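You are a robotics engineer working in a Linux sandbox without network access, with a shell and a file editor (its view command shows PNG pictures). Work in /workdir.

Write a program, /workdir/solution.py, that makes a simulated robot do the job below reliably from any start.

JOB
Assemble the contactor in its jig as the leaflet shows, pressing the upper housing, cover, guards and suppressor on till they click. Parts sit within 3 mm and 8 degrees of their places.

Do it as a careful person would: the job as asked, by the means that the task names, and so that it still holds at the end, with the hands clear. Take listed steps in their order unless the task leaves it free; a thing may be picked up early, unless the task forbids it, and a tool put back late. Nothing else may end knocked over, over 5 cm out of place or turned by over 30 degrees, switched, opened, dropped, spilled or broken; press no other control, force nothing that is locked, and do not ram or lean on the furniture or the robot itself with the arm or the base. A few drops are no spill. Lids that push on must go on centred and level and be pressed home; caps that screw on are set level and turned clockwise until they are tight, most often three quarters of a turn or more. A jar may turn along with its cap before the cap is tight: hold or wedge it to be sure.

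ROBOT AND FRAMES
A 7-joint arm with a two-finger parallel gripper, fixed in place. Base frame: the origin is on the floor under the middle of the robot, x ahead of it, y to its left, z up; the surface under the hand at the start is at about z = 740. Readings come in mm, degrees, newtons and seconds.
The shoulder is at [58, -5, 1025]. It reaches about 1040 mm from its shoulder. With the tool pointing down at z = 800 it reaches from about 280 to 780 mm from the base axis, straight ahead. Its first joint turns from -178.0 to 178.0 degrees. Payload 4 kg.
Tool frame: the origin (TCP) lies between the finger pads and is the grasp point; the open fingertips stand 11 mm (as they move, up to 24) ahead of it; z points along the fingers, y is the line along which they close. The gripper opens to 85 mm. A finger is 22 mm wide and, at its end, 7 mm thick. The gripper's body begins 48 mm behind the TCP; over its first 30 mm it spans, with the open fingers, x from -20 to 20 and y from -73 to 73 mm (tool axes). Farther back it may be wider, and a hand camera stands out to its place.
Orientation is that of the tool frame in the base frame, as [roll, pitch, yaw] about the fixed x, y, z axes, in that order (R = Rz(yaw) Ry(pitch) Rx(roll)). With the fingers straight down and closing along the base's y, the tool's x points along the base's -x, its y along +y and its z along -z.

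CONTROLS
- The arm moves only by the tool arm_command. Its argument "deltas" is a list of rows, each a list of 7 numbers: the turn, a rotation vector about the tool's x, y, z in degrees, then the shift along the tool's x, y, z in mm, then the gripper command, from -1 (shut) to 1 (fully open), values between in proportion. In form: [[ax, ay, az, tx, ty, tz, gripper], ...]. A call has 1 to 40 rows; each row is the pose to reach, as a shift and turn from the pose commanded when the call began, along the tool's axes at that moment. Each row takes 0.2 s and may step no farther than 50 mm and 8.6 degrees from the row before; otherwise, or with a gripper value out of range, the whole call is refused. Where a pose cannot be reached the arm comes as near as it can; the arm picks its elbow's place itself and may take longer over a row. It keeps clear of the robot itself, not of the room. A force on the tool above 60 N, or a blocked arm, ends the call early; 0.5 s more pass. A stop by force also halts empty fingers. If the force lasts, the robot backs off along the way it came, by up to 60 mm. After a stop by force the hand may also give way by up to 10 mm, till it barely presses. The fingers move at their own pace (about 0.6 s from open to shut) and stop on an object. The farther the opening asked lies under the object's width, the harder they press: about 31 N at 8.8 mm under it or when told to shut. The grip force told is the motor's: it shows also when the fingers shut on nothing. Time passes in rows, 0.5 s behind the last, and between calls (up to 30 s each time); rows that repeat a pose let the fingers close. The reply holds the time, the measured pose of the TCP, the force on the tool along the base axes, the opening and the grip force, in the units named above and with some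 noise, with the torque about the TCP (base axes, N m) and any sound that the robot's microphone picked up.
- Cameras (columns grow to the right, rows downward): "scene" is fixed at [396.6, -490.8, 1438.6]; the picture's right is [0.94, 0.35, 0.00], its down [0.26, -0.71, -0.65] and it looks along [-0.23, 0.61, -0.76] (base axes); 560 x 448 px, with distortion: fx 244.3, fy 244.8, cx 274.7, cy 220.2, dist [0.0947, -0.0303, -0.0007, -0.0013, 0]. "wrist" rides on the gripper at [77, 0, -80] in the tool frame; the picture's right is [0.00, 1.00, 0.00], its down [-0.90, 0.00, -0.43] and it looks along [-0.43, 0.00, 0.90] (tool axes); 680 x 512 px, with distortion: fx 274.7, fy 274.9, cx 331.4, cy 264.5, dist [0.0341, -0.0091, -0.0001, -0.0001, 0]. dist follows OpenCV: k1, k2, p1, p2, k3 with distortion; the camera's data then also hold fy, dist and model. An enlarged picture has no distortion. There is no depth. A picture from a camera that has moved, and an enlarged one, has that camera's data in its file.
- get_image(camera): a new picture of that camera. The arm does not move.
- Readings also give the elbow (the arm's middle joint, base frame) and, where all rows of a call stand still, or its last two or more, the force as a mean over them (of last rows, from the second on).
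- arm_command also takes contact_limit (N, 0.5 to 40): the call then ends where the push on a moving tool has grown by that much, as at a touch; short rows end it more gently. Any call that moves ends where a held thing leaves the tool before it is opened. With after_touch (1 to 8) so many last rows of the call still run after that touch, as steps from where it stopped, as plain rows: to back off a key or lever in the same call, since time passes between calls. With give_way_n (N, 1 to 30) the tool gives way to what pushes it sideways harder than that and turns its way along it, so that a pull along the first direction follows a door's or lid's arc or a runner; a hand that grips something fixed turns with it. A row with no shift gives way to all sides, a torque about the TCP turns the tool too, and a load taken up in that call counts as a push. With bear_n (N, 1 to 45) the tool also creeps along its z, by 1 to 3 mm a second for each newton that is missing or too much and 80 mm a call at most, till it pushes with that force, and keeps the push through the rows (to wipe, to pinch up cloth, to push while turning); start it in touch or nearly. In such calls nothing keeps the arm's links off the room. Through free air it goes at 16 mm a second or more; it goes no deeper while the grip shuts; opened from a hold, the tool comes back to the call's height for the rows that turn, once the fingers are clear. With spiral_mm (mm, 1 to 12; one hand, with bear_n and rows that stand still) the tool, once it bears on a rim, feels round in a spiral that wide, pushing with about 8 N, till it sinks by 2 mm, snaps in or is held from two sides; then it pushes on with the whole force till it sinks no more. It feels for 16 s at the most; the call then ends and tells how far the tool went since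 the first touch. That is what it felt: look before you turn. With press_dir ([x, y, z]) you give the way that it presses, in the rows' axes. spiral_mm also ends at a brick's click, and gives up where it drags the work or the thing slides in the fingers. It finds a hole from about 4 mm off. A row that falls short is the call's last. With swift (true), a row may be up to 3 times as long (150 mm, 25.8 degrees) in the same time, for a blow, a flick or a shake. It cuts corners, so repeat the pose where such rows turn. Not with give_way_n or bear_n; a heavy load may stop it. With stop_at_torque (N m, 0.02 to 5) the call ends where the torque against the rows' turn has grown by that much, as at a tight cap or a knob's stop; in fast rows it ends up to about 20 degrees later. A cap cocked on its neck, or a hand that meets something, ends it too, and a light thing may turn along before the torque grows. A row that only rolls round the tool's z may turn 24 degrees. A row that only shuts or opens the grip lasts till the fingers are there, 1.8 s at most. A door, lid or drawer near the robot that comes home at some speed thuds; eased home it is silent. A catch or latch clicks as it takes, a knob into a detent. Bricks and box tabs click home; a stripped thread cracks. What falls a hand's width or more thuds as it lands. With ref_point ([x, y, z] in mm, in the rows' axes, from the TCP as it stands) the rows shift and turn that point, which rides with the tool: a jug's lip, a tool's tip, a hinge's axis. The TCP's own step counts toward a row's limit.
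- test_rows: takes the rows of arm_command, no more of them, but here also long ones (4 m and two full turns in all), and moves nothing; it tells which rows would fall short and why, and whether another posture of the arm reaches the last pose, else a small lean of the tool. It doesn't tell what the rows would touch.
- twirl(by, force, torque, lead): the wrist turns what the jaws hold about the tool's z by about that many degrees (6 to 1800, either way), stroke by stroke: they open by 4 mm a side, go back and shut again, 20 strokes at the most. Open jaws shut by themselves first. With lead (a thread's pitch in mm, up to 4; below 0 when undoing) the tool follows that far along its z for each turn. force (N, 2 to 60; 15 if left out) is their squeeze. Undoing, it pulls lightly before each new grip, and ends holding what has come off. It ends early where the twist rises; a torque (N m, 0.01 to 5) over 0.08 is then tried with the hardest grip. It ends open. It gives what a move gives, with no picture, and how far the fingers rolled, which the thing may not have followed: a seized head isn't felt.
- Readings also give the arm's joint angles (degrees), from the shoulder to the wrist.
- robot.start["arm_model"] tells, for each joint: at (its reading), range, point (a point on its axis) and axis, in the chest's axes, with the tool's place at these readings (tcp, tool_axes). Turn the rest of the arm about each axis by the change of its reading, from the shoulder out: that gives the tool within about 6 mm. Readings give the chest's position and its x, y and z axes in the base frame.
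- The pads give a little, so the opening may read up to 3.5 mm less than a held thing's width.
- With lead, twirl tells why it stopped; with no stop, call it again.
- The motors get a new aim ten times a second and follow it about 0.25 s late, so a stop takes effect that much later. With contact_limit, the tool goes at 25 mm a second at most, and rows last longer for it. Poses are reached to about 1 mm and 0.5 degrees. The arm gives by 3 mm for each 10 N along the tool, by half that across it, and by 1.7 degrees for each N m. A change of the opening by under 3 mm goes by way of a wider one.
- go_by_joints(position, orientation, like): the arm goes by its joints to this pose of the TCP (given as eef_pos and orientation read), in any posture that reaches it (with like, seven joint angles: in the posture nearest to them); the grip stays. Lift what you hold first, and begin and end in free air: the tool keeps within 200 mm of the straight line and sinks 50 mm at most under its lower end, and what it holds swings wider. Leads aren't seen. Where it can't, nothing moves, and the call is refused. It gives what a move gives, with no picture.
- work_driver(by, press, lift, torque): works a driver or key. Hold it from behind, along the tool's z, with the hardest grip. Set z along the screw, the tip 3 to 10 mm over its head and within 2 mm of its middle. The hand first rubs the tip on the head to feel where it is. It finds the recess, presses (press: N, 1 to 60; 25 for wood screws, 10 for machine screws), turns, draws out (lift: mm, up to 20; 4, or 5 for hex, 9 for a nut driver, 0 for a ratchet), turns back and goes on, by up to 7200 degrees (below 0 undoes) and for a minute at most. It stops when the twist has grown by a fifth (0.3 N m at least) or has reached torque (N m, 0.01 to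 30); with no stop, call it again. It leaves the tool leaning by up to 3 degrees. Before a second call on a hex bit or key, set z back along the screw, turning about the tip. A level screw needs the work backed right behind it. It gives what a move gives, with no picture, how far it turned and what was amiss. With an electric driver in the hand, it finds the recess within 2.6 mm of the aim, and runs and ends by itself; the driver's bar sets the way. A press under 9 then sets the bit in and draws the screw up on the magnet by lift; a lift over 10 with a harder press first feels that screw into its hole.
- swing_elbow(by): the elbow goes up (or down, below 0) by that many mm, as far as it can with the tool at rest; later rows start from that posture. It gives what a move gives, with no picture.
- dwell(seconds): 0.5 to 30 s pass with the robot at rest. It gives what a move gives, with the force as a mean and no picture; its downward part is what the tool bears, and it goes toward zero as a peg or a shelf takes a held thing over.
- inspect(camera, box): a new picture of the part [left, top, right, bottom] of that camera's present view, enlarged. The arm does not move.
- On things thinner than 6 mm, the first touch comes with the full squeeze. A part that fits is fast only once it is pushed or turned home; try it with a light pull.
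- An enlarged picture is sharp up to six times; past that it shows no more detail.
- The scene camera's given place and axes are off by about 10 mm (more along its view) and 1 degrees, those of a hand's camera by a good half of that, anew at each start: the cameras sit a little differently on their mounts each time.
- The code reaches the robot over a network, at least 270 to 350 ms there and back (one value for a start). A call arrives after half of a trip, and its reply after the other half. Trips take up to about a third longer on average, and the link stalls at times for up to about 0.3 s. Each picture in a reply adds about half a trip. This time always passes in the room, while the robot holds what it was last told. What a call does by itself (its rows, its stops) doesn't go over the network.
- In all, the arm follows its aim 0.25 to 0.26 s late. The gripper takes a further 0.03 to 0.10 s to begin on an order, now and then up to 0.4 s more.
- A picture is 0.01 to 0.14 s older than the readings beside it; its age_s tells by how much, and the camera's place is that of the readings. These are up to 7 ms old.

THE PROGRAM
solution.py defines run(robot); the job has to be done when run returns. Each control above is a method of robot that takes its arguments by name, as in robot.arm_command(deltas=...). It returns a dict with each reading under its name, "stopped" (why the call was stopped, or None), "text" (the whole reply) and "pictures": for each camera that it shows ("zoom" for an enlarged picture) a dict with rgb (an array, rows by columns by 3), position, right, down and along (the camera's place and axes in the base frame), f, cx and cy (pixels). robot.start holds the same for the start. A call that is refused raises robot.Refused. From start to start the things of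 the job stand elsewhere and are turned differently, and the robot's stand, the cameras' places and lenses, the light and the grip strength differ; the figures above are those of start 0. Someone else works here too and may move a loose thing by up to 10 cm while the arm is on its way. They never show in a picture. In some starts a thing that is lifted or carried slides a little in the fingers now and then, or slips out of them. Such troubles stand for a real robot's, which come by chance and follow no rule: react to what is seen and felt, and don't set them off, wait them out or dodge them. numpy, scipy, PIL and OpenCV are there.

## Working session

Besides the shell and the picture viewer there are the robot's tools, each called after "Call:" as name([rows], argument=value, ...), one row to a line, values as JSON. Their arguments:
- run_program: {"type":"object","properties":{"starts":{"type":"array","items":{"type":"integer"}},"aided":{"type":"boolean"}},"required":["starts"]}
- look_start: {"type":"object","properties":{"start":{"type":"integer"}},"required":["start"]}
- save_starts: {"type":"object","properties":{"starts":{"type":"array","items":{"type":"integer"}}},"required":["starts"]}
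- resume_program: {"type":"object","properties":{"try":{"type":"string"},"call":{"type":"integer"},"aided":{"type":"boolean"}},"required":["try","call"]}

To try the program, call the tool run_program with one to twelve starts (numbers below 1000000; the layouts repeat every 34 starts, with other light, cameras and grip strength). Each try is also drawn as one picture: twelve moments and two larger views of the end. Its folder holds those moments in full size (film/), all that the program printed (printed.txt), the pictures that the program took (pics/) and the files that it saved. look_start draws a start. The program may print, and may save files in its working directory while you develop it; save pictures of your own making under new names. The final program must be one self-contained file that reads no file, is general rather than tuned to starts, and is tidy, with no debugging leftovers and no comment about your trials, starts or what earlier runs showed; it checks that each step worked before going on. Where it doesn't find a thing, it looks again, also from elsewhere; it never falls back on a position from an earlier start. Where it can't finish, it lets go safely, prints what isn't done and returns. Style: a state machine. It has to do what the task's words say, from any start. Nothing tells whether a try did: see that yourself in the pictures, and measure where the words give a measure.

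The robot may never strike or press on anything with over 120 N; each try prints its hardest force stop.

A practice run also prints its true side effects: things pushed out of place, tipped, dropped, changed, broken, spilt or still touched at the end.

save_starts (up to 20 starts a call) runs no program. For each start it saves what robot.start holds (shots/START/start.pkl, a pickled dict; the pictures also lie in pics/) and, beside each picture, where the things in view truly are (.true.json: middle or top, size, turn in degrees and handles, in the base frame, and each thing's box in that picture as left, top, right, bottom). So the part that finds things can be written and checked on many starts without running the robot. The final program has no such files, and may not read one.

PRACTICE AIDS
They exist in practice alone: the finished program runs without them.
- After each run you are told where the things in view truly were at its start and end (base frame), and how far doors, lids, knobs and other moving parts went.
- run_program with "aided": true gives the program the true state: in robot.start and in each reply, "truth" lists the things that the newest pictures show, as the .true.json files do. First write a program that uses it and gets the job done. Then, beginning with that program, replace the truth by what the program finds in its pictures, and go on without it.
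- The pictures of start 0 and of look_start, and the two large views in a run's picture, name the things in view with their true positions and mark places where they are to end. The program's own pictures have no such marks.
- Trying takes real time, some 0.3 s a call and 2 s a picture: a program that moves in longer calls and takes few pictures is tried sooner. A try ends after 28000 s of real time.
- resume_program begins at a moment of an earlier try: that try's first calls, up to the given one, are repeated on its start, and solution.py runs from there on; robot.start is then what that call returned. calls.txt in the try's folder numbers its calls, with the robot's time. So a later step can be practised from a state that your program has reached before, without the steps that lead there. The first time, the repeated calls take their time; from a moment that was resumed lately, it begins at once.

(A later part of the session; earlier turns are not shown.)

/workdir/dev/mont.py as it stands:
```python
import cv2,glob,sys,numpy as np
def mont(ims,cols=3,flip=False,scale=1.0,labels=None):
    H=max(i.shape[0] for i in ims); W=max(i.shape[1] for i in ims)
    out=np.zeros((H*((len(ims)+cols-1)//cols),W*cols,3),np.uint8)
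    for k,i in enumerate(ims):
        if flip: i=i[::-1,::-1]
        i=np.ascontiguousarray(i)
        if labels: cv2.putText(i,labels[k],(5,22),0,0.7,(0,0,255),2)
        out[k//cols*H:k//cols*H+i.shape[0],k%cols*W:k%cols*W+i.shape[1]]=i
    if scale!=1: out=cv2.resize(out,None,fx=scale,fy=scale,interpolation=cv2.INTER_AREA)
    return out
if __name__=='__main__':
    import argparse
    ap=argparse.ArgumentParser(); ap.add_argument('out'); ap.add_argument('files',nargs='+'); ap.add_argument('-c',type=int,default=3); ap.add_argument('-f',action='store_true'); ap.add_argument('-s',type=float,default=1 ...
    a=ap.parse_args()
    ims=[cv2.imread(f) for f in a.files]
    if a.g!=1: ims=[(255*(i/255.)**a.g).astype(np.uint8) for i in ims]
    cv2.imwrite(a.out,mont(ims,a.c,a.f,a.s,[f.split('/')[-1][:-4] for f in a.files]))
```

View /workdir/pics/m.png

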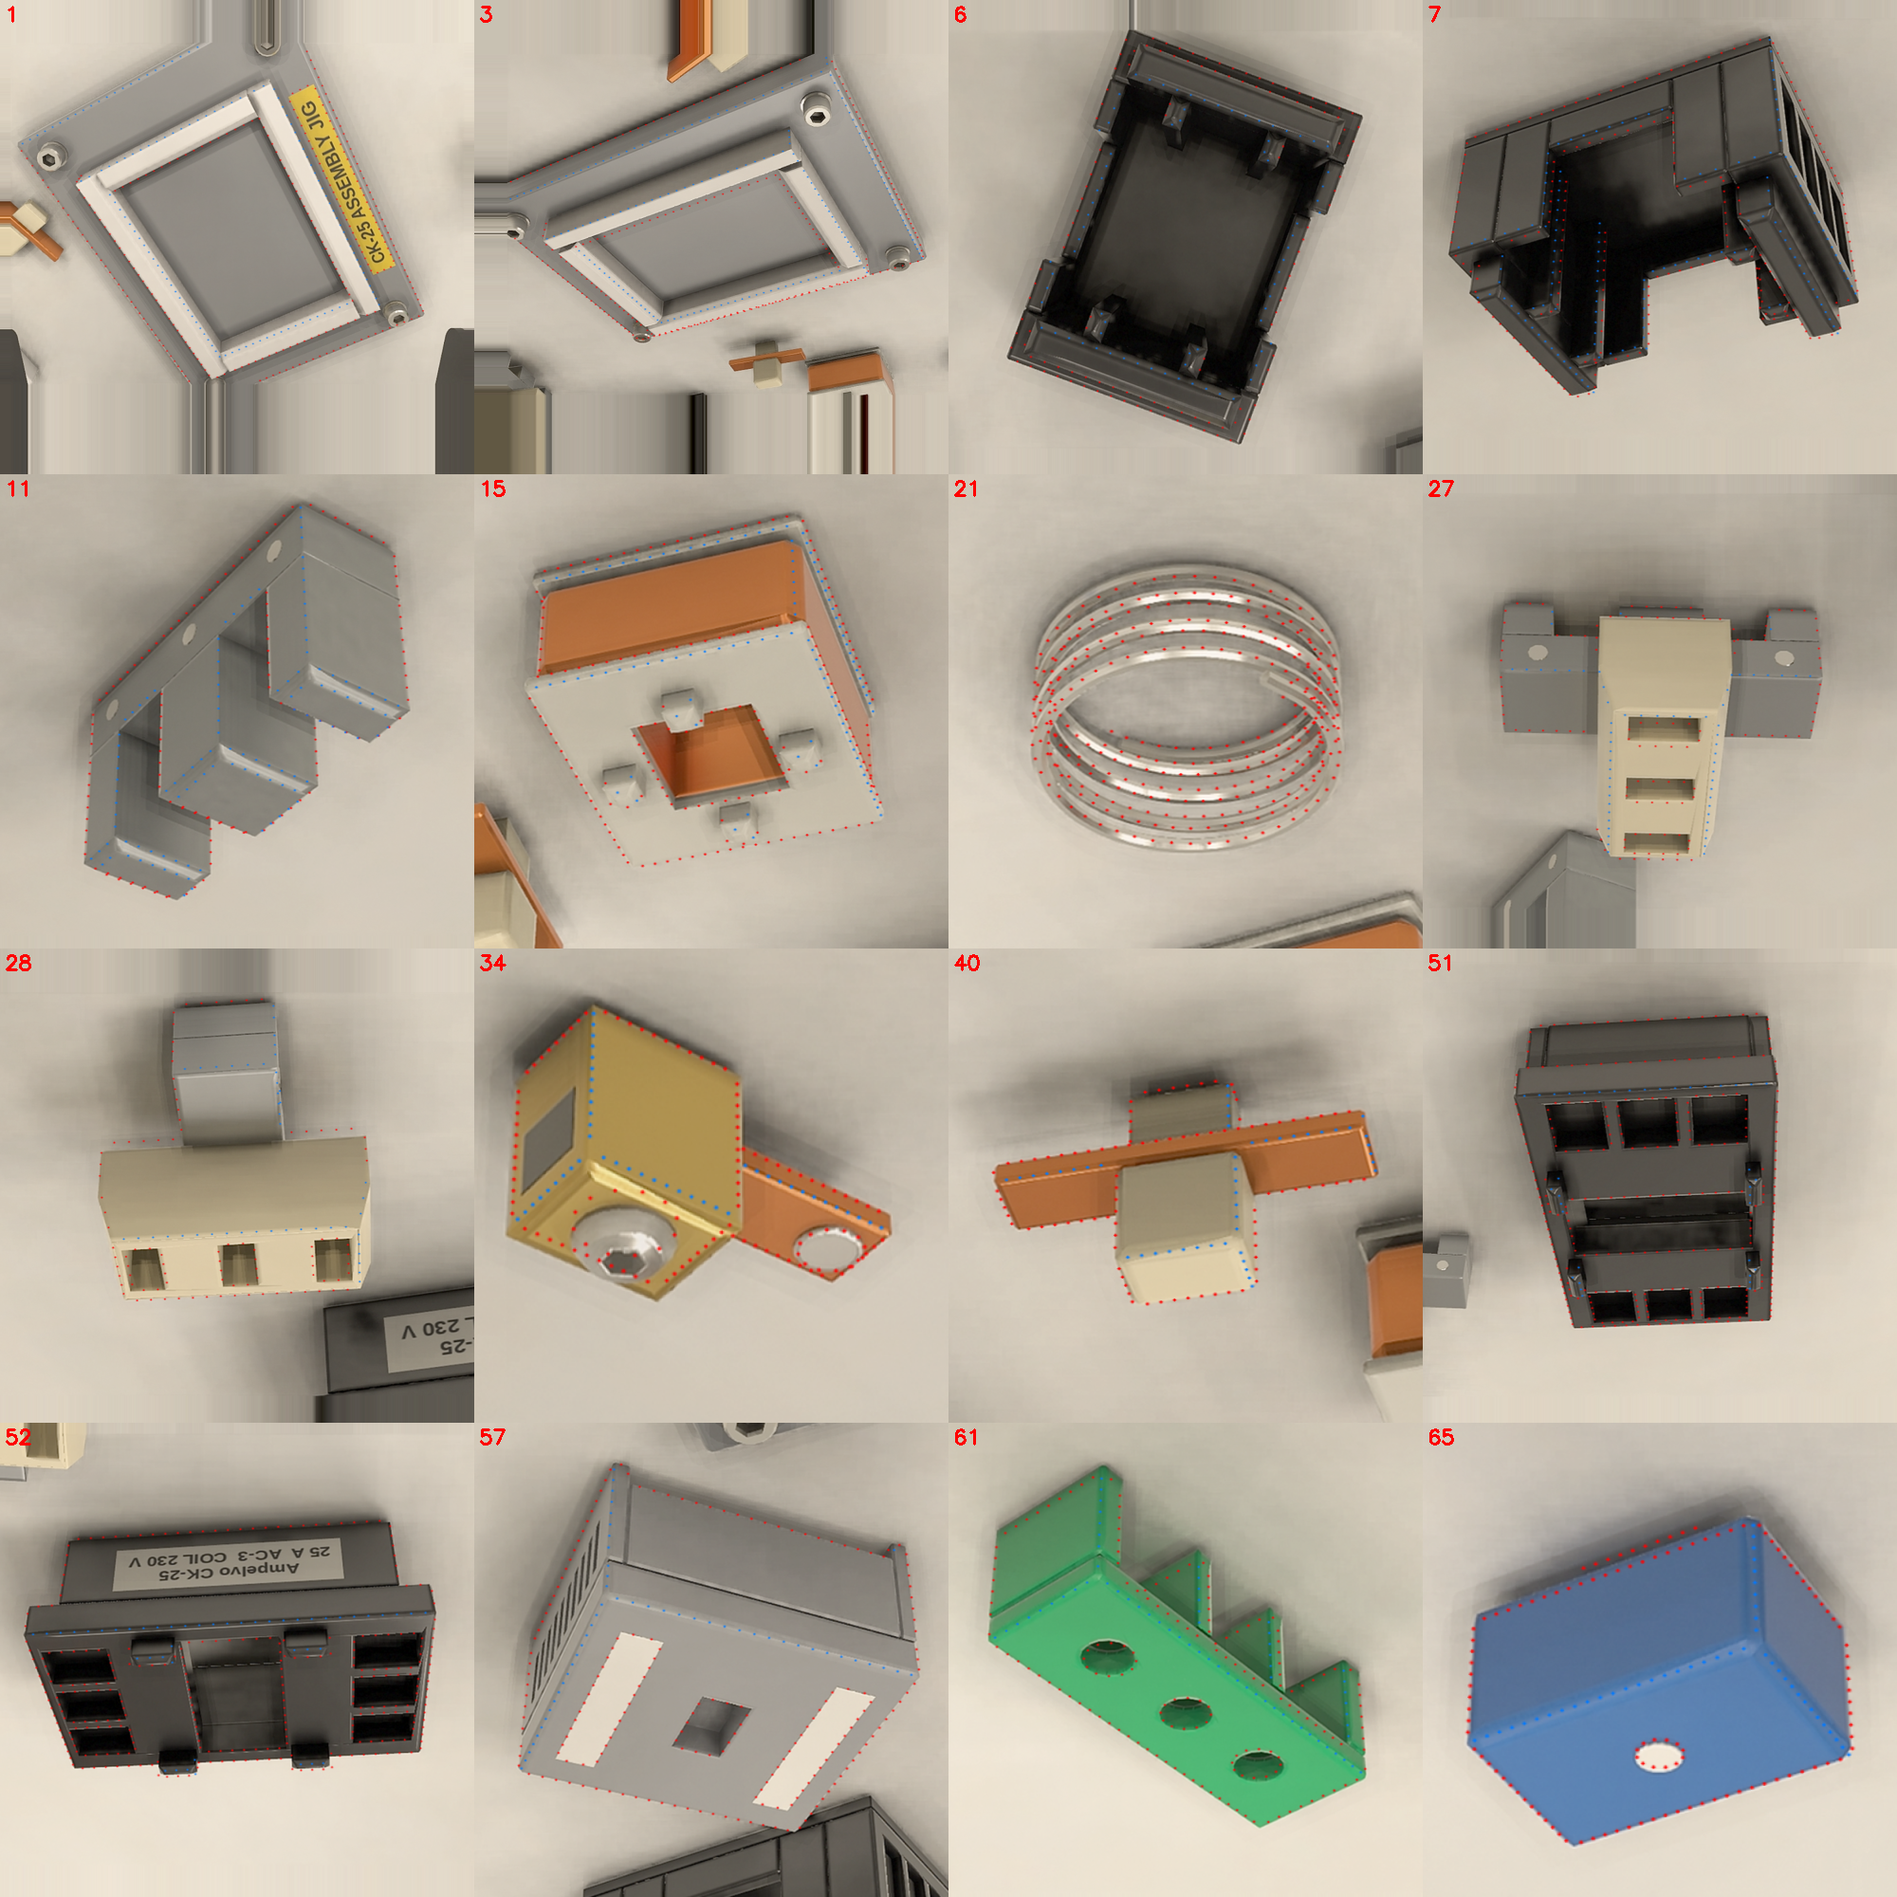

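```bash
cd /workdir && ls -la . src dev runs && cat src/1_head.py src/2_shapes.py
```

```text
.:
total 44
drwxr-xr-x  8 agent agent 4096 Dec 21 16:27 .
drwxr-xr-x 22 root  root  4096 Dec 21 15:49 ..
drwxr-xr-x  2 agent agent 4096 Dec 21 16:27 dev
drwxr-xr-x  2 agent agent 4096 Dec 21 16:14 pics
drwxr-xr-x 16 agent agent 4096 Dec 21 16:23 runs
drwxr-xr-x 26 agent agent 4096 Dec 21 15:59 shots
-rw-r--r--  1 agent agent 4546 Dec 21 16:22 solution.py
drwxr-xr-x  2 agent agent 4096 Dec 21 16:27 src
drwxr-xr-x  3 agent agent 4096 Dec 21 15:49 start0

dev:
total 64
drwxr-xr-x 2 agent agent  4096 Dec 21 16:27 .
drwxr-xr-x 8 agent agent  4096 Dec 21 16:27 ..
-rw-r--r-- 1 agent agent  2127 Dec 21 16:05 base.py
-rw-r--r-- 1 agent agent   244 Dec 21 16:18 cal0.pkl
-rw-r--r-- 1 agent agent  1246 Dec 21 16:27 lib.py
-rw-r--r-- 1 agent agent  1096 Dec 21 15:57 mont.py
-rw-r--r-- 1 agent agent  2546 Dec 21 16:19 rect.py
-rw-r--r-- 1 agent agent 23907 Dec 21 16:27 sol.py
-rw-r--r-- 1 agent agent  1334 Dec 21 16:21 t1.py
-rw-r--r-- 1 agent agent  2962 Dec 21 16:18 t2.py
-rw-r--r-- 1 agent agent  1182 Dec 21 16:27 t3.py

runs:
total 64
drwxr-xr-x 16 agent agent 4096 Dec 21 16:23 .
drwxr-xr-x  8 agent agent 4096 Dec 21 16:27 ..
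drwxr-xr-x  3 agent agent 4096 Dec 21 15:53 002_start1
drwxr-xr-x  4 agent agent 4096 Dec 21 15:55 003_start0
drwxr-xr-x  4 agent agent 4096 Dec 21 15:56 004_start0
drwxr-xr-x  4 agent agent 4096 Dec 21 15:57 005_start0
drwxr-xr-x  4 agent agent 4096 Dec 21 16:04 007_start0
drwxr-xr-x  4 agent agent 4096 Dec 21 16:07 008_start0
drwxr-xr-x  4 agent agent 4096 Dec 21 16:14 009_start0
drwxr-xr-x  4 agent agent 4096 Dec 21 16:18 010_start0
drwxr-xr-x  4 agent agent 4096 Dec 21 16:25 011_start0
drwxr-xr-x  4 agent agent 4096 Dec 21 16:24 011_start1
drwxr-xr-x  4 agent agent 4096 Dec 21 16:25 011_start10
drwxr-xr-x  4 agent agent 4096 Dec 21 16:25 011_start5
drwxr-xr-x  4 agent agent 4096 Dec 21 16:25 011_start6
drwxr-xr-x  4 agent agent 4096 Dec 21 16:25 011_start9

src:
total 36
drwxr-xr-x 2 agent agent  4096 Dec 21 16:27 .
drwxr-xr-x 8 agent agent  4096 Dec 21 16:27 ..
-rw-r--r-- 1 agent agent  2312 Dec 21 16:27 1_head.py
-rw-r--r-- 1 agent agent  9808 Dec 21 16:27 2_shapes.py
-rw-r--r-- 1 agent agent 11787 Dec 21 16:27 3_vision.py
"""Assemble the CK-25 contactor in its jig, in the order of the leaflet.

Every part is known by a small model of blocks. The hand camera is calibrated on the jig, and
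parts are found and measured by fitting the edges of their models to its pictures. A planner picks
grasps that are free both where a part lies and where it goes, and sets a part down in between if
it has to be righted or brought nearer. A state machine (class Job) takes each part from the
table to its seat and checks every step by sight and by touch.

Lengths are in mm, angles in degrees, forces in newtons. Poses are 4 x 4 matrices.
"""
import itertools
import math
from dataclasses import dataclass, field

import cv2
import numpy as np
from numpy.lib.stride_tricks import sliding_window_view
from scipy.spatial import ConvexHull
from scipy.spatial.transform import Rotation


# ---------------------------------------------------------------- poses

def pose(xyz=(0, 0, 0), rx=0, ry=0, rz=0):
    T = np.eye(4)
    T[:3, :3] = Rotation.from_euler('xyz', [rx, ry, rz], degrees=True).as_matrix()
    T[:3, 3] = xyz
    return T


def inv(T):
    out = np.eye(4)
    out[:3, :3] = T[:3, :3].T
    out[:3, 3] = -T[:3, :3].T @ T[:3, 3]
    return out


def apply(T, points):
    return np.asarray(points, float) @ T[:3, :3].T + T[:3, 3]


def shifted(T, by):
    out = T.copy()
    out[:3, 3] += by
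    return out


def twisted(T, twist, about):
    """T shifted by twist[:3] and turned by the rotation vector twist[3:] (radians) about a point."""
    out = np.eye(4)
    out[:3, :3] = Rotation.from_rotvec(twist[3:]).as_matrix()
    out[:3, 3] = about + twist[:3] - out[:3, :3] @ about
    return out @ T


def turn_between(A, B):
    """The rotation vector, in the outer frame, that takes the axes of A to those of B."""
    return Rotation.from_matrix(B[:3, :3] @ A[:3, :3].T).as_rotvec(degrees=True)


def norm(v):
    return float(np.linalg.norm(v))


def unit(v):
    return v / np.maximum(np.linalg.norm(v, axis=-1, keepdims=True), 1e-9)


def wrap(angle):
    return (angle + 180) % 360 - 180


def heading(v):
    return math.degrees(math.atan2(v[1], v[0]))


def lean(axis):
    """The angle between a unit vector and the vertical line."""
    return math.degrees(math.acos(min(1.0, abs(axis[2]))))


UP = np.array([0.0, 0.0, 1.0])


# ---------------------------------------------------------------- models of the things

BLACK, GREY, WHITE, CREAM, COPPER, BRASS, GREEN, BLUE, PLAIN = range(9)
FACES = ((0, 2, 3, 1), (4, 5, 7, 6), (0, 1, 5, 4), (2, 6, 7, 3), (0, 4, 6, 2), (1, 3, 7, 5))


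def span(size):
    return size if isinstance(size, tuple) else (-size, size)


def spans(size):
    """A half width gives one span about the middle; a list [from, to] gives it and its mirror image."""
    return [tuple(size), (-size[1], -size[0])] if isinstance(size, list) else [span(size)]


def blocks(x, y, z, colour, bevel=0.4, taper=(0, 0)):
    """Blocks as (eight corners, colour, bevel); taper draws the top face in."""
    out = []
    for xs, ys in itertools.product(spans(x), spans(y)):
        corners = [(xs[i] + k * taper[0] * (1 - 2 * i), ys[j] + k * taper[1] * (1 - 2 * j), z[k])
                   for k in (0, 1) for j in (0, 1) for i in (0, 1)]
        out.append((np.array(corners, float), colour, bevel))
    return out


def patches(x, y, z, colour=PLAIN):
    """Level rectangles (labels, mouths of pockets) as (outline, colour)."""
    return [(np.array([(a, c, z), (b, c, z), (b, d, z), (a, d, z)], float), colour)
            for (a, b), (c, d) in itertools.product(spans(x), spans(y))]


def disc(x, y, z, radius, colour=PLAIN):
    a = np.linspace(0, 2 * math.pi, 12, endpoint=False)
    radius *= 1.025
    return [(np.c_[x + radius * np.cos(a), y + radius * np.sin(a), np.full(12, z)], colour)]


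def stations(a, b, pitch, margin=0.0):
    """Evenly spread points on the line from a to b."""
    length = norm(b - a)
    if length <= 2 * margin:
        return (a + b)[None] / 2
    n = max(1, round((length - 2 * margin) / pitch))
    return a + (margin + (np.arange(n) + 0.5) / n * (length - 2 * margin))[:, None] * (b - a) / length


class Shape:
    """A thing as convex blocks, flat marks and wire, with sample points on its edges and faces."""

    def __init__(self, solids, marks=(), wire=None, see_through=False):
        self.corners = np.array([s[0] for s in solids])
        self.low, self.high = self.corners.min(1), self.corners.max(1)
        self.bounds = np.array([self.low.min(0), self.high.max(0)])
        self.middle = self.bounds.mean(0)
        self.radius = norm(self.bounds[1] - self.middle)
        self.see_through = see_through
        quads = self.corners[:, FACES]
        self.normals = unit(np.cross(quads[:, :, 2] - quads[:, :, 0], quads[:, :, 3] - quads[:, :, 1]))
        self.offsets = (self.normals * quads[:, :, 0]).sum(-1)
        self.pitch = float(np.clip(self.radius / 16, 1.0, 3.0))
        self.skin = np.concatenate([self._grid(q, 2.5, 0) for q in quads.reshape(-1, 4, 3)]
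                                   + [self.corners.reshape(-1, 3)])
        self.skin = self.skin[~self.contains(self.skin, -0.3)]
        self._sample_edges([] if see_through else solids, marks, wire)
        self._sample_faces([] if see_through else solids, marks)

    @staticmethod
    def _grid(quad, pitch, margin):
        near, far = stations(quad[0], quad[1], pitch, margin), stations(quad[3], quad[2], pitch, margin)
        far = far[np.linspace(0, len(far) - 1, len(near)).round().astype(int)]
        return np.concatenate([stations(a, b, pitch, margin) for a, b in zip(near, far)])

    def _sample_edges(self, solids, marks, wire):
        rows = []                       # point, direction, both faces' normals, bevel, wire radius
        for (corners, _, bevel), normals in zip(solids, self.normals):
            for f, g in itertools.combinations(range(6), 2):
                ends = corners[sorted(set(FACES[f]) & set(FACES[g]))]
                if len(ends) == 2 and norm(ends[1] - ends[0]) > 2.2:
                    rows += [(*p, *unit(ends[1] - ends[0]), *normals[f], *normals[g], bevel, 0)
                             for p in stations(*ends, self.pitch, 0.8)
                             if not self.contains(p + 0.3 * np.array([normals[f], normals[g]])
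                                                  - 0.1 * (normals[f] + normals[g])).any()]
        for outline, _ in marks:
            normal = unit(np.cross(outline[1] - outline[0], outline[2] - outline[1]))
            for a, b in zip(outline, np.roll(outline, -1, 0)):
                rows += [(*p, *unit(b - a), *normal, *normal, 0, 0) for p in stations(a, b, self.pitch, 0.5)]
        if wire is not None:
            line, radius = wire
            rows += [(*(a + b) / 2, *unit(b - a), *UP, *UP, 0, side * radius)
                     for a, b in zip(line, line[1:]) for side in (-1, 1)]
        rows = np.array(rows).reshape(-1, 14)
        self.edge, self.along, self.face_a, self.face_b = np.split(rows[:, :12], 4, 1)
        self.bevel, self.wire = rows[:, 12], rows[:, 13]

    def _sample_faces(self, solids, marks):
        rows = np.array([(*p, *normal, colour)
                         for (corners, colour, _), normals in zip(solids, self.normals)
                         for face, normal in zip(FACES, normals)
                         for p in self._grid(corners[list(face)], 1.6 * self.pitch, 0.5)]).reshape(-1, 7)
        for outline, colour in marks:
            low, high = outline.min(0), outline.max(0)
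            rows[np.all((rows[:, :3] > low - 0.8) & (rows[:, :3] < high + 0.8), 1), 6] = PLAIN
            inset = np.minimum((high - low) / 2 - 0.1, 0.8)
            rows[np.all((rows[:, :3] > low + inset) & (rows[:, :3] < high - inset), 1), 6] = colour
        rows = rows[(rows[:, 6] != PLAIN) & ~self.contains(rows[:, :3] + 0.3 * rows[:, 3:6])]
        self.spot, self.spot_normal, self.spot_colour = rows[:, :3], rows[:, 3:6], rows[:, 6].astype(int)

    def contains(self, points, margin=0.0):
        depth = np.einsum('kfi,ni->nkf', self.normals, points) - self.offsets
        return (depth.max(2) < margin).any(1)

    def hides(self, points, eye, margin=0.0):
        """Which of the points the blocks hide from the eye (all in the shape's own frame)."""
        if self.see_through or not len(points):
            return np.zeros(len(points), bool)
        planes = self.normals.transpose(1, 0, 2).reshape(-1, 3).astype(np.float32)
        offsets = (self.offsets.T.reshape(-1) + margin).astype(np.float32)
        start = (planes @ points.T.astype(np.float32) - offsets[:, None]).reshape(6, -1, len(points))
        rate = (planes @ eye.astype(np.float32) - offsets).reshape(6, -1, 1) - start
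        cut = -start / np.where(np.abs(rate) < 1e-6, 1e-6, rate)
        enter = np.where(rate < -1e-6, cut, 0).max(0)
        leave = np.where(rate >= -1e-6, cut, 1).min(0)
        return (np.maximum(enter, 0) < np.minimum(leave, 1)).any(0)

    def distance(self, points):
        """The distance of each point (in the shape's own frame) from the blocks; below 0 inside."""
        gap = np.maximum(self.low[:, None] - points, points - self.high[:, None])
        return (np.linalg.norm(np.maximum(gap, 0), axis=2) + np.minimum(gap.max(2), 0)).min(0)


def helix(radius, bottom, top, turns):
    t = np.linspace(0, 1, int(turns * 48))
    a = 2 * math.pi * turns * t
    return np.c_[radius * np.cos(a), radius * np.sin(a), bottom + (top - bottom) * t]


POLES = (-14.5, 0.0, 14.5)

JIG = Shape(blocks(65, 49.5, (0, 10), GREY, 0.8) + blocks(46.5, [27.5, 35.5], (10, 20), WHITE, 0)
            + blocks([38.5, 46.5], 27.5, (10, 20), WHITE, 0),
            patches(38, (-47.1, -38.1), 10, BRASS))
LOWER = Shape(blocks(38, 27, (0, 3), BLACK) + blocks([26.5, 38], 27, (3, 34), BLACK)
              + blocks([15, 26.5], [24, 27], (3, 34), BLACK) + blocks(15, [24, 27], (3, 12), BLACK)
              + blocks([26.5, 34], 23, (34, 46), BLACK, 2) + blocks([20, 26.5], [8.5, 12.5], (3, 44), BLACK, 1.5))
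CORE = Shape(blocks(26, 8, (0, 9), GREY, 0.2) + blocks([18, 26], 8, (9, 28.8), GREY, 0.1)
             + blocks(7, 8, (9, 28.8), GREY, 0.1) + blocks([18, 26], 8, (28.8, 30), GREY, 0, (1.2, 1.2))
             + blocks(7, 8, (28.8, 30), GREY, 0, (1.2, 1.2)))
COIL = Shape(blocks(17, 19, (0, 2), WHITE) + blocks(16, 18, (2, 17), COPPER, 1) + blocks(17, 19, (17, 19), WHITE)
             + blocks([9.3, 13.3], 2, (19, 23), WHITE, 1) + blocks(2, [9.6, 13.6], (19, 23), WHITE, 1),
             patches(7.5, 8.5, 19))
SPRING = Shape(blocks(15.3, 6.3, (0, 14), PLAIN) + blocks(6.3, 15.3, (0, 14), PLAIN)
               + blocks(11.7, 11.7, (0, 14), PLAIN), wire=(helix(14.5, 0.8, 13.2, 3.5), 0.8), see_through=True)
CARRIER = Shape(blocks([18, 26], 8, (0, 7), GREY) + blocks(7, 8, (0, 7), GREY) + blocks(26, 8, (7, 15), GREY)
                + blocks(10.5, 21, (15, 24), CREAM, 0) + blocks(10.5, 21, (24, 33), CREAM, 0, (2.5, 2)),
                [m for y in POLES for m in patches(5.3, (y - 2.8, y + 2.8), 33)])
UPPER = Shape(blocks(38, 27, (0, 21), BLACK) + blocks(45, 27, (21, 30), BLACK, 0.7)
              + blocks([12, 22], [20.5, 24], (30, 36), BLACK, 1),
              [m for y in POLES for m in patches([27.5, 42.5], (y - 6, y + 6), 30)] + patches(11, 21.5, 30))
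TERMINAL = Shape(blocks((1, 15), 5.5, (0, 15), BRASS, 0.6) + blocks((-15, 1), 4, (6, 8), COPPER),
                 disc(8, 0, 15, 4) + disc(-11.7, 0, 8.6, 2.7))
BRIDGE = Shape(blocks(5, 2.5, (0, 8), CREAM, 0.6) + blocks(18, 4, (8, 10.4), COPPER)
               + blocks(6, 4, (10.4, 22), CREAM, 0.9))
COVER = Shape(blocks(25, [24.3, 27], (0, 22), GREY) + blocks([22, 25], 24.3, (4, 22), GREY)
              + blocks(25, 27, (22, 30), GREY, 0.8),
              patches(18, [15, 22], 30, WHITE) + patches(7.3, 4.3, 30))
GUARD = Shape(blocks(9.5, [23, 27], (0, 15), GREEN, 0.6) + blocks(9.5, [6.1, 8.4], (2, 15), GREEN)
              + blocks(9.5, 27, (15, 18), GREEN, 0.7), [m for y in POLES for m in disc(0, y, 18, 3.3)])
SUPPRESSOR = Shape(blocks(7, 4, (0, 6), PLAIN) + blocks(14, 9, (6, 20), BLUE, 1), disc(0, 0, 20, 2))
```

```bash
cd /workdir && cat src/3_vision.py && cat dev/lib.py && cat dev/t3.py && cat dev/base.py
```

```text
# ---------------------------------------------------------------- measuring in pictures

# Per colour: the middle and the spread of log brightness, log red/green and log green/blue, against the table.
COLOURS = np.array([[-1.9, 0.0, 0.0, 0.75, 0.25, 0.25], [-0.6, -0.05, -0.08, 0.3, 0.09, 0.1],
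                    [0.0, 0.0, 0.02, 0.25, 0.07, 0.08], [-0.2, 0.03, 0.2, 0.35, 0.07, 0.09],
                    [-0.6, 0.55, 0.6, 0.6, 0.25, 0.4], [-0.35, 0.13, 0.8, 0.5, 0.11, 0.45],
                    [-0.5, -0.8, 0.4, 0.6, 0.4, 0.25], [-0.9, -0.55, -0.6, 0.6, 0.35, 0.3]], np.float32)
ON_TABLE = (30, 30, 0.25, 0.25, 0.25, 30)       # how far a fit may stray: shifts, then turns
FAINT_EDGE = 0.03


class View:
    """One enlarged picture with the pose of the camera (x right, y down, z ahead) that took it."""

    def __init__(self, picture, camera, cast):
        self.rgb, self.camera = picture['rgb'], camera
        self.f, self.centre = picture['f'], np.array([picture['cx'], picture['cy']])
        self.size = np.array(self.rgb.shape[1::-1])
        self.log = np.log(cv2.GaussianBlur(self.rgb.astype(np.float32), (0, 0), 0.7) + 25)
        self.white = (cast * np.percentile(self.rgb[::4, ::4, 1], 85)).astype(np.float32)
        self._colours = None

    @property
    def eye(self):
        return self.camera[:3, 3]

    def project(self, points):
        q = (points - self.eye) @ self.camera[:3, :3]
        return q[..., :2] / np.maximum(q[..., 2:], 1) * self.f + self.centre

    def shows(self, points, margin=3):
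        uv = self.project(points)
        return np.all((uv > margin) & (uv < self.size - 1 - margin), -1)

    def scale(self, point):
        """Pixels per mm at a point."""
        return self.f / max((point - self.eye) @ self.camera[:3, 2], 1)

    def on_level(self, uv, z):
        ray = np.concatenate([(uv - self.centre) / self.f, np.ones(np.shape(uv)[:-1] + (1,))], -1)
        ray = ray @ self.camera[:3, :3].T
        return self.eye + ray * (z - self.eye[2]) / ray[..., 2:]

    def sample(self, image, points):
        uv = self.project(points).astype(np.float32).reshape(len(points), -1, 2)
        values = cv2.remap(image, uv[..., 0], uv[..., 1], cv2.INTER_LINEAR, borderMode=cv2.BORDER_REPLICATE)
        return values.reshape(points.shape[:-1] + image.shape[2:])

    def likeness(self, rgb):
        """How much each pixel looks like each colour, from 0 to 1 (colours first)."""
        c = np.log((rgb + 6) / self.white)
        features = np.stack([c[..., 1], c[..., 0] - c[..., 1], c[..., 1] - c[..., 2]], -1)
        return np.stack([np.exp(-0.5 * np.square(np.square((features - k[:3]) / k[3:]).sum(-1) / 2.5))
                         for k in COLOURS])

    @property
    def colours(self):
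        if self._colours is None:
            self._colours = self.likeness(cv2.GaussianBlur(self.rgb.astype(np.float32), (0, 0), 0.8))
        return self._colours


def hidden(view, points, blockers):
    out = ~view.shows(points)
    for shape, T in blockers:
        ray = unit(points - view.eye)
        centre = apply(T, shape.middle) - view.eye
        near = ~out & (np.linalg.norm(np.cross(ray, centre), axis=1) < shape.radius + 1)
        if near.any():
            back = inv(T)
            out[near] = shape.hides(apply(back, points[near]), apply(back, view.eye), 0.1)
    return out


def visible_edges(view, shape, T, blockers=(), every=1):
    """Points on the edges in sight: place, direction, direction across (as seen) and weight."""
    eye = apply(inv(T), view.eye)
    point, along, a, b, bevel, wire = (v[::every] for v in (shape.edge, shape.along, shape.face_a,
                                                            shape.face_b, shape.bevel, shape.wire))
    sight = unit(eye - point)
    across = np.cross(sight, along)
    foreshortening = np.linalg.norm(across, axis=1)
    across = unit(across)
    facing_a, facing_b = (sight * a).sum(1), (sight * b).sum(1)
    outline = facing_a * facing_b < 0
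    out_a, out_b = (across * a).sum(1), (across * b).sum(1)
    cut = np.where(outline, np.where(np.abs(out_a) < np.abs(out_b), out_a, out_b), (out_a + out_b) / 2)
    seen = (foreshortening > 0.35) & ((np.maximum(facing_a, facing_b) > 0.1) | (wire != 0))
    seen[seen] = ~shape.hides((point + 0.25 * (a + b))[seen], eye)
    point = apply(T, point + (wire - bevel * cut)[:, None] * across)
    seen[seen] = ~hidden(view, (point + 0.5 * (a + b) @ T[:3, :3].T)[seen], blockers)
    weight = np.where(outline | (np.abs(a - b).sum(1) == 0), 1.0, 0.3) * foreshortening
    return point[seen], along[seen] @ T[:3, :3].T, across[seen] @ T[:3, :3].T, weight[seen]


def visible_spots(view, shape, T, blockers=(), every=1):
    """Points on the faces in sight: place, colour and weight."""
    eye = apply(inv(T), view.eye)
    point, normal = shape.spot[::every], shape.spot_normal[::every]
    facing = (unit(eye - point) * normal).sum(1)
    point = point + 0.3 * normal
    seen = facing > 0.25
    seen[seen] = ~shape.hides(point[seen], eye)
    point = apply(T, point)
    seen[seen] = ~hidden(view, point[seen], blockers)
    return point[seen], shape.spot_colour[::every][seen], facing[seen]


class Edges:
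    """The steps in brightness or colour that a picture has near each visible edge of a model."""

    def __init__(self, view, shape, T, reach, blockers=()):
        self.point, along, self.across, self.weight = visible_edges(view, shape, T, blockers)
        self.pixel = 1 / view.scale(apply(T, shape.middle))
        step = max(0.6 * self.pixel, reach / 20)
        count = int(reach / step) + 3
        self.offset = np.zeros((len(self.point), 2 * count - 3))
        self.strength = self.offset.copy()
        if not len(self.point):
            return
        offsets = np.arange(-count, count + 1) * step
        lengthwise = np.linspace(-0.4, 0.4, 3) * shape.pitch
        grid = (self.point[:, None, None] + offsets[:, None, None] * self.across[:, None, None]
                + lengthwise[:, None] * along[:, None, None])
        profile = view.sample(view.log, grid).mean(2)
        slope = np.sqrt(np.square(profile[:, 2:] - profile[:, :-2]).mean(2))
        before, here, after = slope[:, :-2], slope[:, 1:-1], slope[:, 2:]
        peak = (here >= before) & (here > after) & (here > FAINT_EDGE / 2)
        fraction = 0.5 * (before - after) / np.minimum(before - 2 * here + after, -1e-9)
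        self.offset = offsets[2:-2] + np.clip(fraction, -0.5, 0.5) * step
        self.strength = np.where(peak, here / (here + 2 * FAINT_EDGE), 0)

    def nearest(self, expected, spread):
        """The likeliest step for each point: its offset and how much it counts."""
        merit = self.strength * np.exp(-0.5 * np.square((self.offset - expected[:, None]) / spread))
        rows, best = np.arange(len(merit)), merit.argmax(1)
        return self.offset[rows, best], merit[rows, best] * self.weight

    def jacobian(self, about):
        return np.c_[self.across, np.cross(self.point - about, self.across)]


def stiffness(slack, axes):
    """The weight that holds a twist near zero, from its slack along and about the given axes."""
    rotate = np.kron(np.eye(2), axes)
    return rotate @ np.diag(1 / np.square(np.r_[slack[:3], np.radians(slack[3:])])) @ rotate.T


def fit(view, shape, T, slack=ON_TABLE, axes=np.eye(3), blockers=(), reach=2.5, anchor=None):
    """Draw the pose T onto the picture's edges; slack tells how far it may stray from the anchor."""
    anchor = T if anchor is None else anchor
    prior = stiffness(slack, axes)
    for reach in (reach, reach / 2, reach / 3):
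        about = apply(T, shape.middle)
        edges = Edges(view, shape, T, max(reach, 2.5 / view.scale(about)), blockers)
        if len(edges.point) < 10:
            break
        strayed = np.r_[about - apply(anchor, shape.middle), np.radians(turn_between(anchor, T))]
        J, twist = edges.jacobian(about), np.zeros(6)
        for spread in np.array([0.7, 0.5, 0.35, 0.25]) * reach:
            spread = max(spread, 0.2, 0.8 * edges.pixel)
            offset, weight = edges.nearest(J @ twist, spread)
            weight = weight / (4 * spread ** 2)
            twist = np.linalg.solve(J.T * weight @ J + prior, J.T * weight @ offset - prior @ strayed)
        T = twisted(T, twist, about)
    return T


def agreement(view, shape, T, blockers=()):
    """How well the picture bears out the edges and the colours of a model, from 0 to 1 each."""
    spread = max(0.35, 1.0 / view.scale(apply(T, shape.middle)))
    edges = Edges(view, shape, T, 3 * spread, blockers)
    if len(edges.point) < 10:
        return 0.0, 0.0
    edge = edges.nearest(np.zeros(len(edges.point)), spread)[1].sum() / edges.weight.sum()
    point, colour, weight = visible_spots(view, shape, T, blockers)
    if len(point) < 4:
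        return edge, edge
    u, v = view.project(point).round().astype(int).T
    like = view.colours[colour, v, u] * weight
    shares = [(like[colour == c].sum(), weight[colour == c].sum()) for c in set(colour)]
    return edge, sum(a / b ** 0.5 for a, b in shares) / sum(b ** 0.5 for _, b in shares)


def search(view, shape, poses, within, blockers=(), keep=3):
    """Slide the model over the picture in each of the poses; the best few, as (score, shift in pixels, pose)."""
    centre = np.mean([apply(T, shape.middle) for T in poses], 0)
    cell = float(np.clip(shape.radius / 22, 0.7, 1.6))
    zoom = min(1.0, 1 / (cell * view.scale(centre)))
    slide = int(within * view.scale(centre) * zoom) + 1
    half = slide + int(1.5 * (shape.radius + 8) * view.scale(centre) * zoom)
    origin = view.project(centre) - half / zoom
    warp = np.array([[zoom, 0, -zoom * origin[0]], [0, zoom, -zoom * origin[1]]])
    rgb = cv2.warpAffine(cv2.GaussianBlur(view.rgb, (0, 0), 0.45 / zoom), warp, (2 * half + 1,) * 2,
                         borderMode=cv2.BORDER_REPLICATE).astype(np.float32)
    log = np.log(rgb + 25)
    gx, gy = cv2.Sobel(log, -1, 1, 0) / 4, cv2.Sobel(log, -1, 0, 1) / 4
    total = np.sqrt((gx * gx + gy * gy).mean(2)) + 1e-6
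    maps = []
    for angle in np.arange(12) * math.pi / 12:
        part = np.sqrt(np.square(gx * math.cos(angle) + gy * math.sin(angle)).mean(2))
        strength = (part / total) ** 8 * total ** 2 / (total ** 2 + (3 * FAINT_EDGE) ** 2)
        maps.append(cv2.GaussianBlur(strength, (0, 0), 0.8) * 1.3)
    windows = sliding_window_view(np.concatenate([maps, view.likeness(rgb)]), (2 * slide + 1,) * 2, (1, 2))
    found = []
    for T in poses:
        point, along, _, weight = visible_edges(view, shape, T, blockers, 2)
        if len(point) < 8:
            continue
        run = view.project(point + along) - view.project(point)
        layer = np.round(np.arctan2(run[:, 0], -run[:, 1]) * 12 / math.pi).astype(int) % 12
        weight = weight / weight.sum()
        spot, colour, facing = visible_spots(view, shape, T, blockers, 2)
        if len(spot):
            point, layer = np.r_[point, spot], np.r_[layer, 12 + colour]
            facing = facing / np.sqrt(np.bincount(colour, facing)[colour])
            weight = np.r_[0.6 * weight, 0.4 * facing / facing.sum()]
        corner = np.round((view.project(point) - origin) * zoom).astype(int) - slide
        u, v = np.clip(corner, 0, windows.shape[1] - 1).T
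        score = np.tensordot(weight.astype(np.float32), windows[layer, v, u], 1)
        v, u = np.unravel_index(score.argmax(), score.shape)
        found.append((float(score[v, u]), (np.array([u, v]) - slide) / zoom, T))
    return sorted(found, key=lambda f: -f[0])[:keep]


def slid(view, shape, T, shift):
    """The pose T, moved level so that its picture moves by shift."""
    centre = apply(T, shape.middle)
    return shifted(T, view.on_level(view.project(centre) + shift, centre[2]) - centre)

import sys,glob,pickle,os,time
sys.path.insert(0,'/workdir/dev')
_src=''.join(open(f).read() for f in sorted(glob.glob('/workdir/src/[1-9]_*.py')))
open('/workdir/dev/sol.py','w').write(_src)
from sol import *
from mont import mont
np.set_printoptions(precision=2,suppress=True,linewidth=200)
MOUNT0=pose([77,0,-80.2],-25.48,0,90)
def toolT(v): return pose(v['eef_pos'],*v['orientation'])
def cast_of(rgb):
    c=np.percentile(rgb.reshape(-1,3),75,axis=0); return c/c[1]
def draw(view,items,blockers=(),im=None,gamma=0.7,crop=None,up=1):
    if im is None: im=np.ascontiguousarray((255*(view.rgb[...,::-1]/255.)**gamma).astype(np.uint8))
    if up!=1: im=cv2.resize(im,None,fx=up,fy=up,interpolation=cv2.INTER_CUBIC)
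    for it in items:
        sh,T=it[:2]; col=it[2] if len(it)>2 else (0,0,255)
        p,a,c,w=visible_edges(view,sh,T,blockers)
        for (u,v),ww in zip((view.project(p)+.5)*up-.5,w):
            cv2.circle(im,(int(round(u*16)),int(round(v*16))),14,col if ww>.31 else (255,120,0),-1,cv2.LINE_AA,4)
    if crop is not None:
        sh,T=items[0][:2]; c=apply(T,sh.middle); u,v=view.project(c)*up; h=(sh.radius*1.05+crop)*view.scale(c)*up
        im=cv2.getRectSubPix(im,(int(2*h),int(2*h)),(float(u),float(v)))
    return im
from lib import *
V=pickle.load(open('/workdir/runs/009_start0/views.pkl','rb')); V[8]['name']='core'
CAL=np.array([0.304,0.641,0.165,0.008,0.662,7.407])
MOUNT=MOUNT0@pose(CAL[3:],*CAL[:3])
P=dict(jig=(JIG,[594.5,173.3,740,-90]),lower=(LOWER,[681,383,740,-169]),core=(CORE,[575,402,740,48]),coil=(COIL,[459,169,740,175]),spring=(SPRING,[442,103,740,30]),carrier=(CARRIER,[534,324,740,-13]),terminal=(TERMINAL,[599,-40,740,5]),bridge=(BRIDGE,[502,196,740,82]),upper=(UPPER,[447,288,740,86]),cover=(COVER,[659,279,740,-132]),guard=(GUARD,[729,-161,740,-18]),supp=(SUPPRESSOR,[519,-2,740,-16]))
cast=cast_of(V[19]['rgb']); print(cast)
if __name__=='__main__':
  ims=[];labs=[]
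  for i in [int(a) for a in sys.argv[1].split(',')]:
    v=V[i]; sh,p=P[v['name']]; T0=pose(p[:3],rz=p[3])
    w=View(v,toolT(v)@MOUNT,cast); t=time.time()
    T=fit(w,sh,T0); t=time.time()-t
    print(i,v['name'],T[:3,3]-T0[:3,3],turn_between(T0,T),np.array(agreement(w,sh,T)),len(sh.edge),len(sh.spot),len(sh.skin),'%.2fs'%t)
    ims.append(cv2.resize(draw(w,[(sh,T)],crop=0,up=1.3),(500,500),interpolation=cv2.INTER_AREA)); labs.append(str(i))
  cv2.imwrite('/workdir/pics/m.png',mont(ims,4,labels=labs))
import numpy as np, cv2, math, pickle
from scipy.spatial.transform import Rotation as Rot

def rpy2R(o): return Rot.from_euler('xyz', o, degrees=True).as_matrix()
def Rz(a):
    a=math.radians(a); c,s=math.cos(a),math.sin(a)
    return np.array([[c,-s,0],[s,c,0],[0,0,1.]])
def Ry(a):
    a=math.radians(a); c,s=math.cos(a),math.sin(a)
    return np.array([[c,0,s],[0,1,0],[-s,0,c]])
def Rx(a):
    a=math.radians(a); c,s=math.cos(a),math.sin(a)
    return np.array([[1,0,0],[0,c,-s],[0,s,c]])
DOWN=np.diag([1.,-1,-1])
def tool(yaw,pitch=0): return Rz(yaw)@DOWN@Ry(pitch)
def wrap(a): return (a+180)%360-180
class Arm:
    def __init__(s,robot):
        s.r=robot; s.take(robot.start); s.g=1.0
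    def take(s,r):
        s.last=r; s.p=np.array(r['eef_pos'],float); s.R=rpy2R(r['orientation']); s.q=np.array(r['joint angles']); return r
    def home(s,p,yaw=None):
        az=math.degrees(math.atan2(p[1],p[0]-58)); yaw=az if yaw is None else yaw
        o=Rot.from_matrix(tool(yaw)).as_euler('xyz',degrees=True)
        return s.take(s.r.go_by_joints(position=[float(v) for v in p],orientation=[float(v) for v in o],like=[az,25,0,90,0,65,wrap(yaw-az)]))
    def move(s,p,R=None,g=None,step=40,astep=8,hold=0,**kw):
        R=s.R if R is None else R; g=s.g if g is None else g
        p=np.array(p,float)
        az0=math.degrees(math.atan2(s.p[1],s.p[0]-58)); az1=math.degrees(math.atan2(p[1],p[0]-58))
        y0=math.degrees(math.atan2(s.R[1,1],s.R[0,1]))+90; y1=math.degrees(math.atan2(R[1,1],R[0,1]))+90
        y0=az0+wrap(y0-az0); y1=az1+wrap(y1-az1)
        T0=Rz(-y0)@s.R; T1=Rz(-y1)@R; rv=Rot.from_matrix(T0.T@T1).as_rotvec()
        d=s.R.T@(p-s.p)
        n=max(1,int(math.ceil(max(np.linalg.norm(d)/step,math.hypot(y1-y0,np.degrees(np.linalg.norm(rv)))/astep))))
        rows=[]
        for i in range(1,n+1):
            Ri=Rz(y0+(y1-y0)*i/n)@T0@Rot.from_rotvec(rv*i/n).as_matrix()
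            rows.append(list(Rot.from_matrix(s.R.T@Ri).as_rotvec(degrees=True))+list(d*i/n)+[g])
        rows+= [rows[-1]]*hold
        s.g=g
        return s.take(s.r.arm_command(deltas=[[float(v) for v in x] for x in rows],**kw))
```

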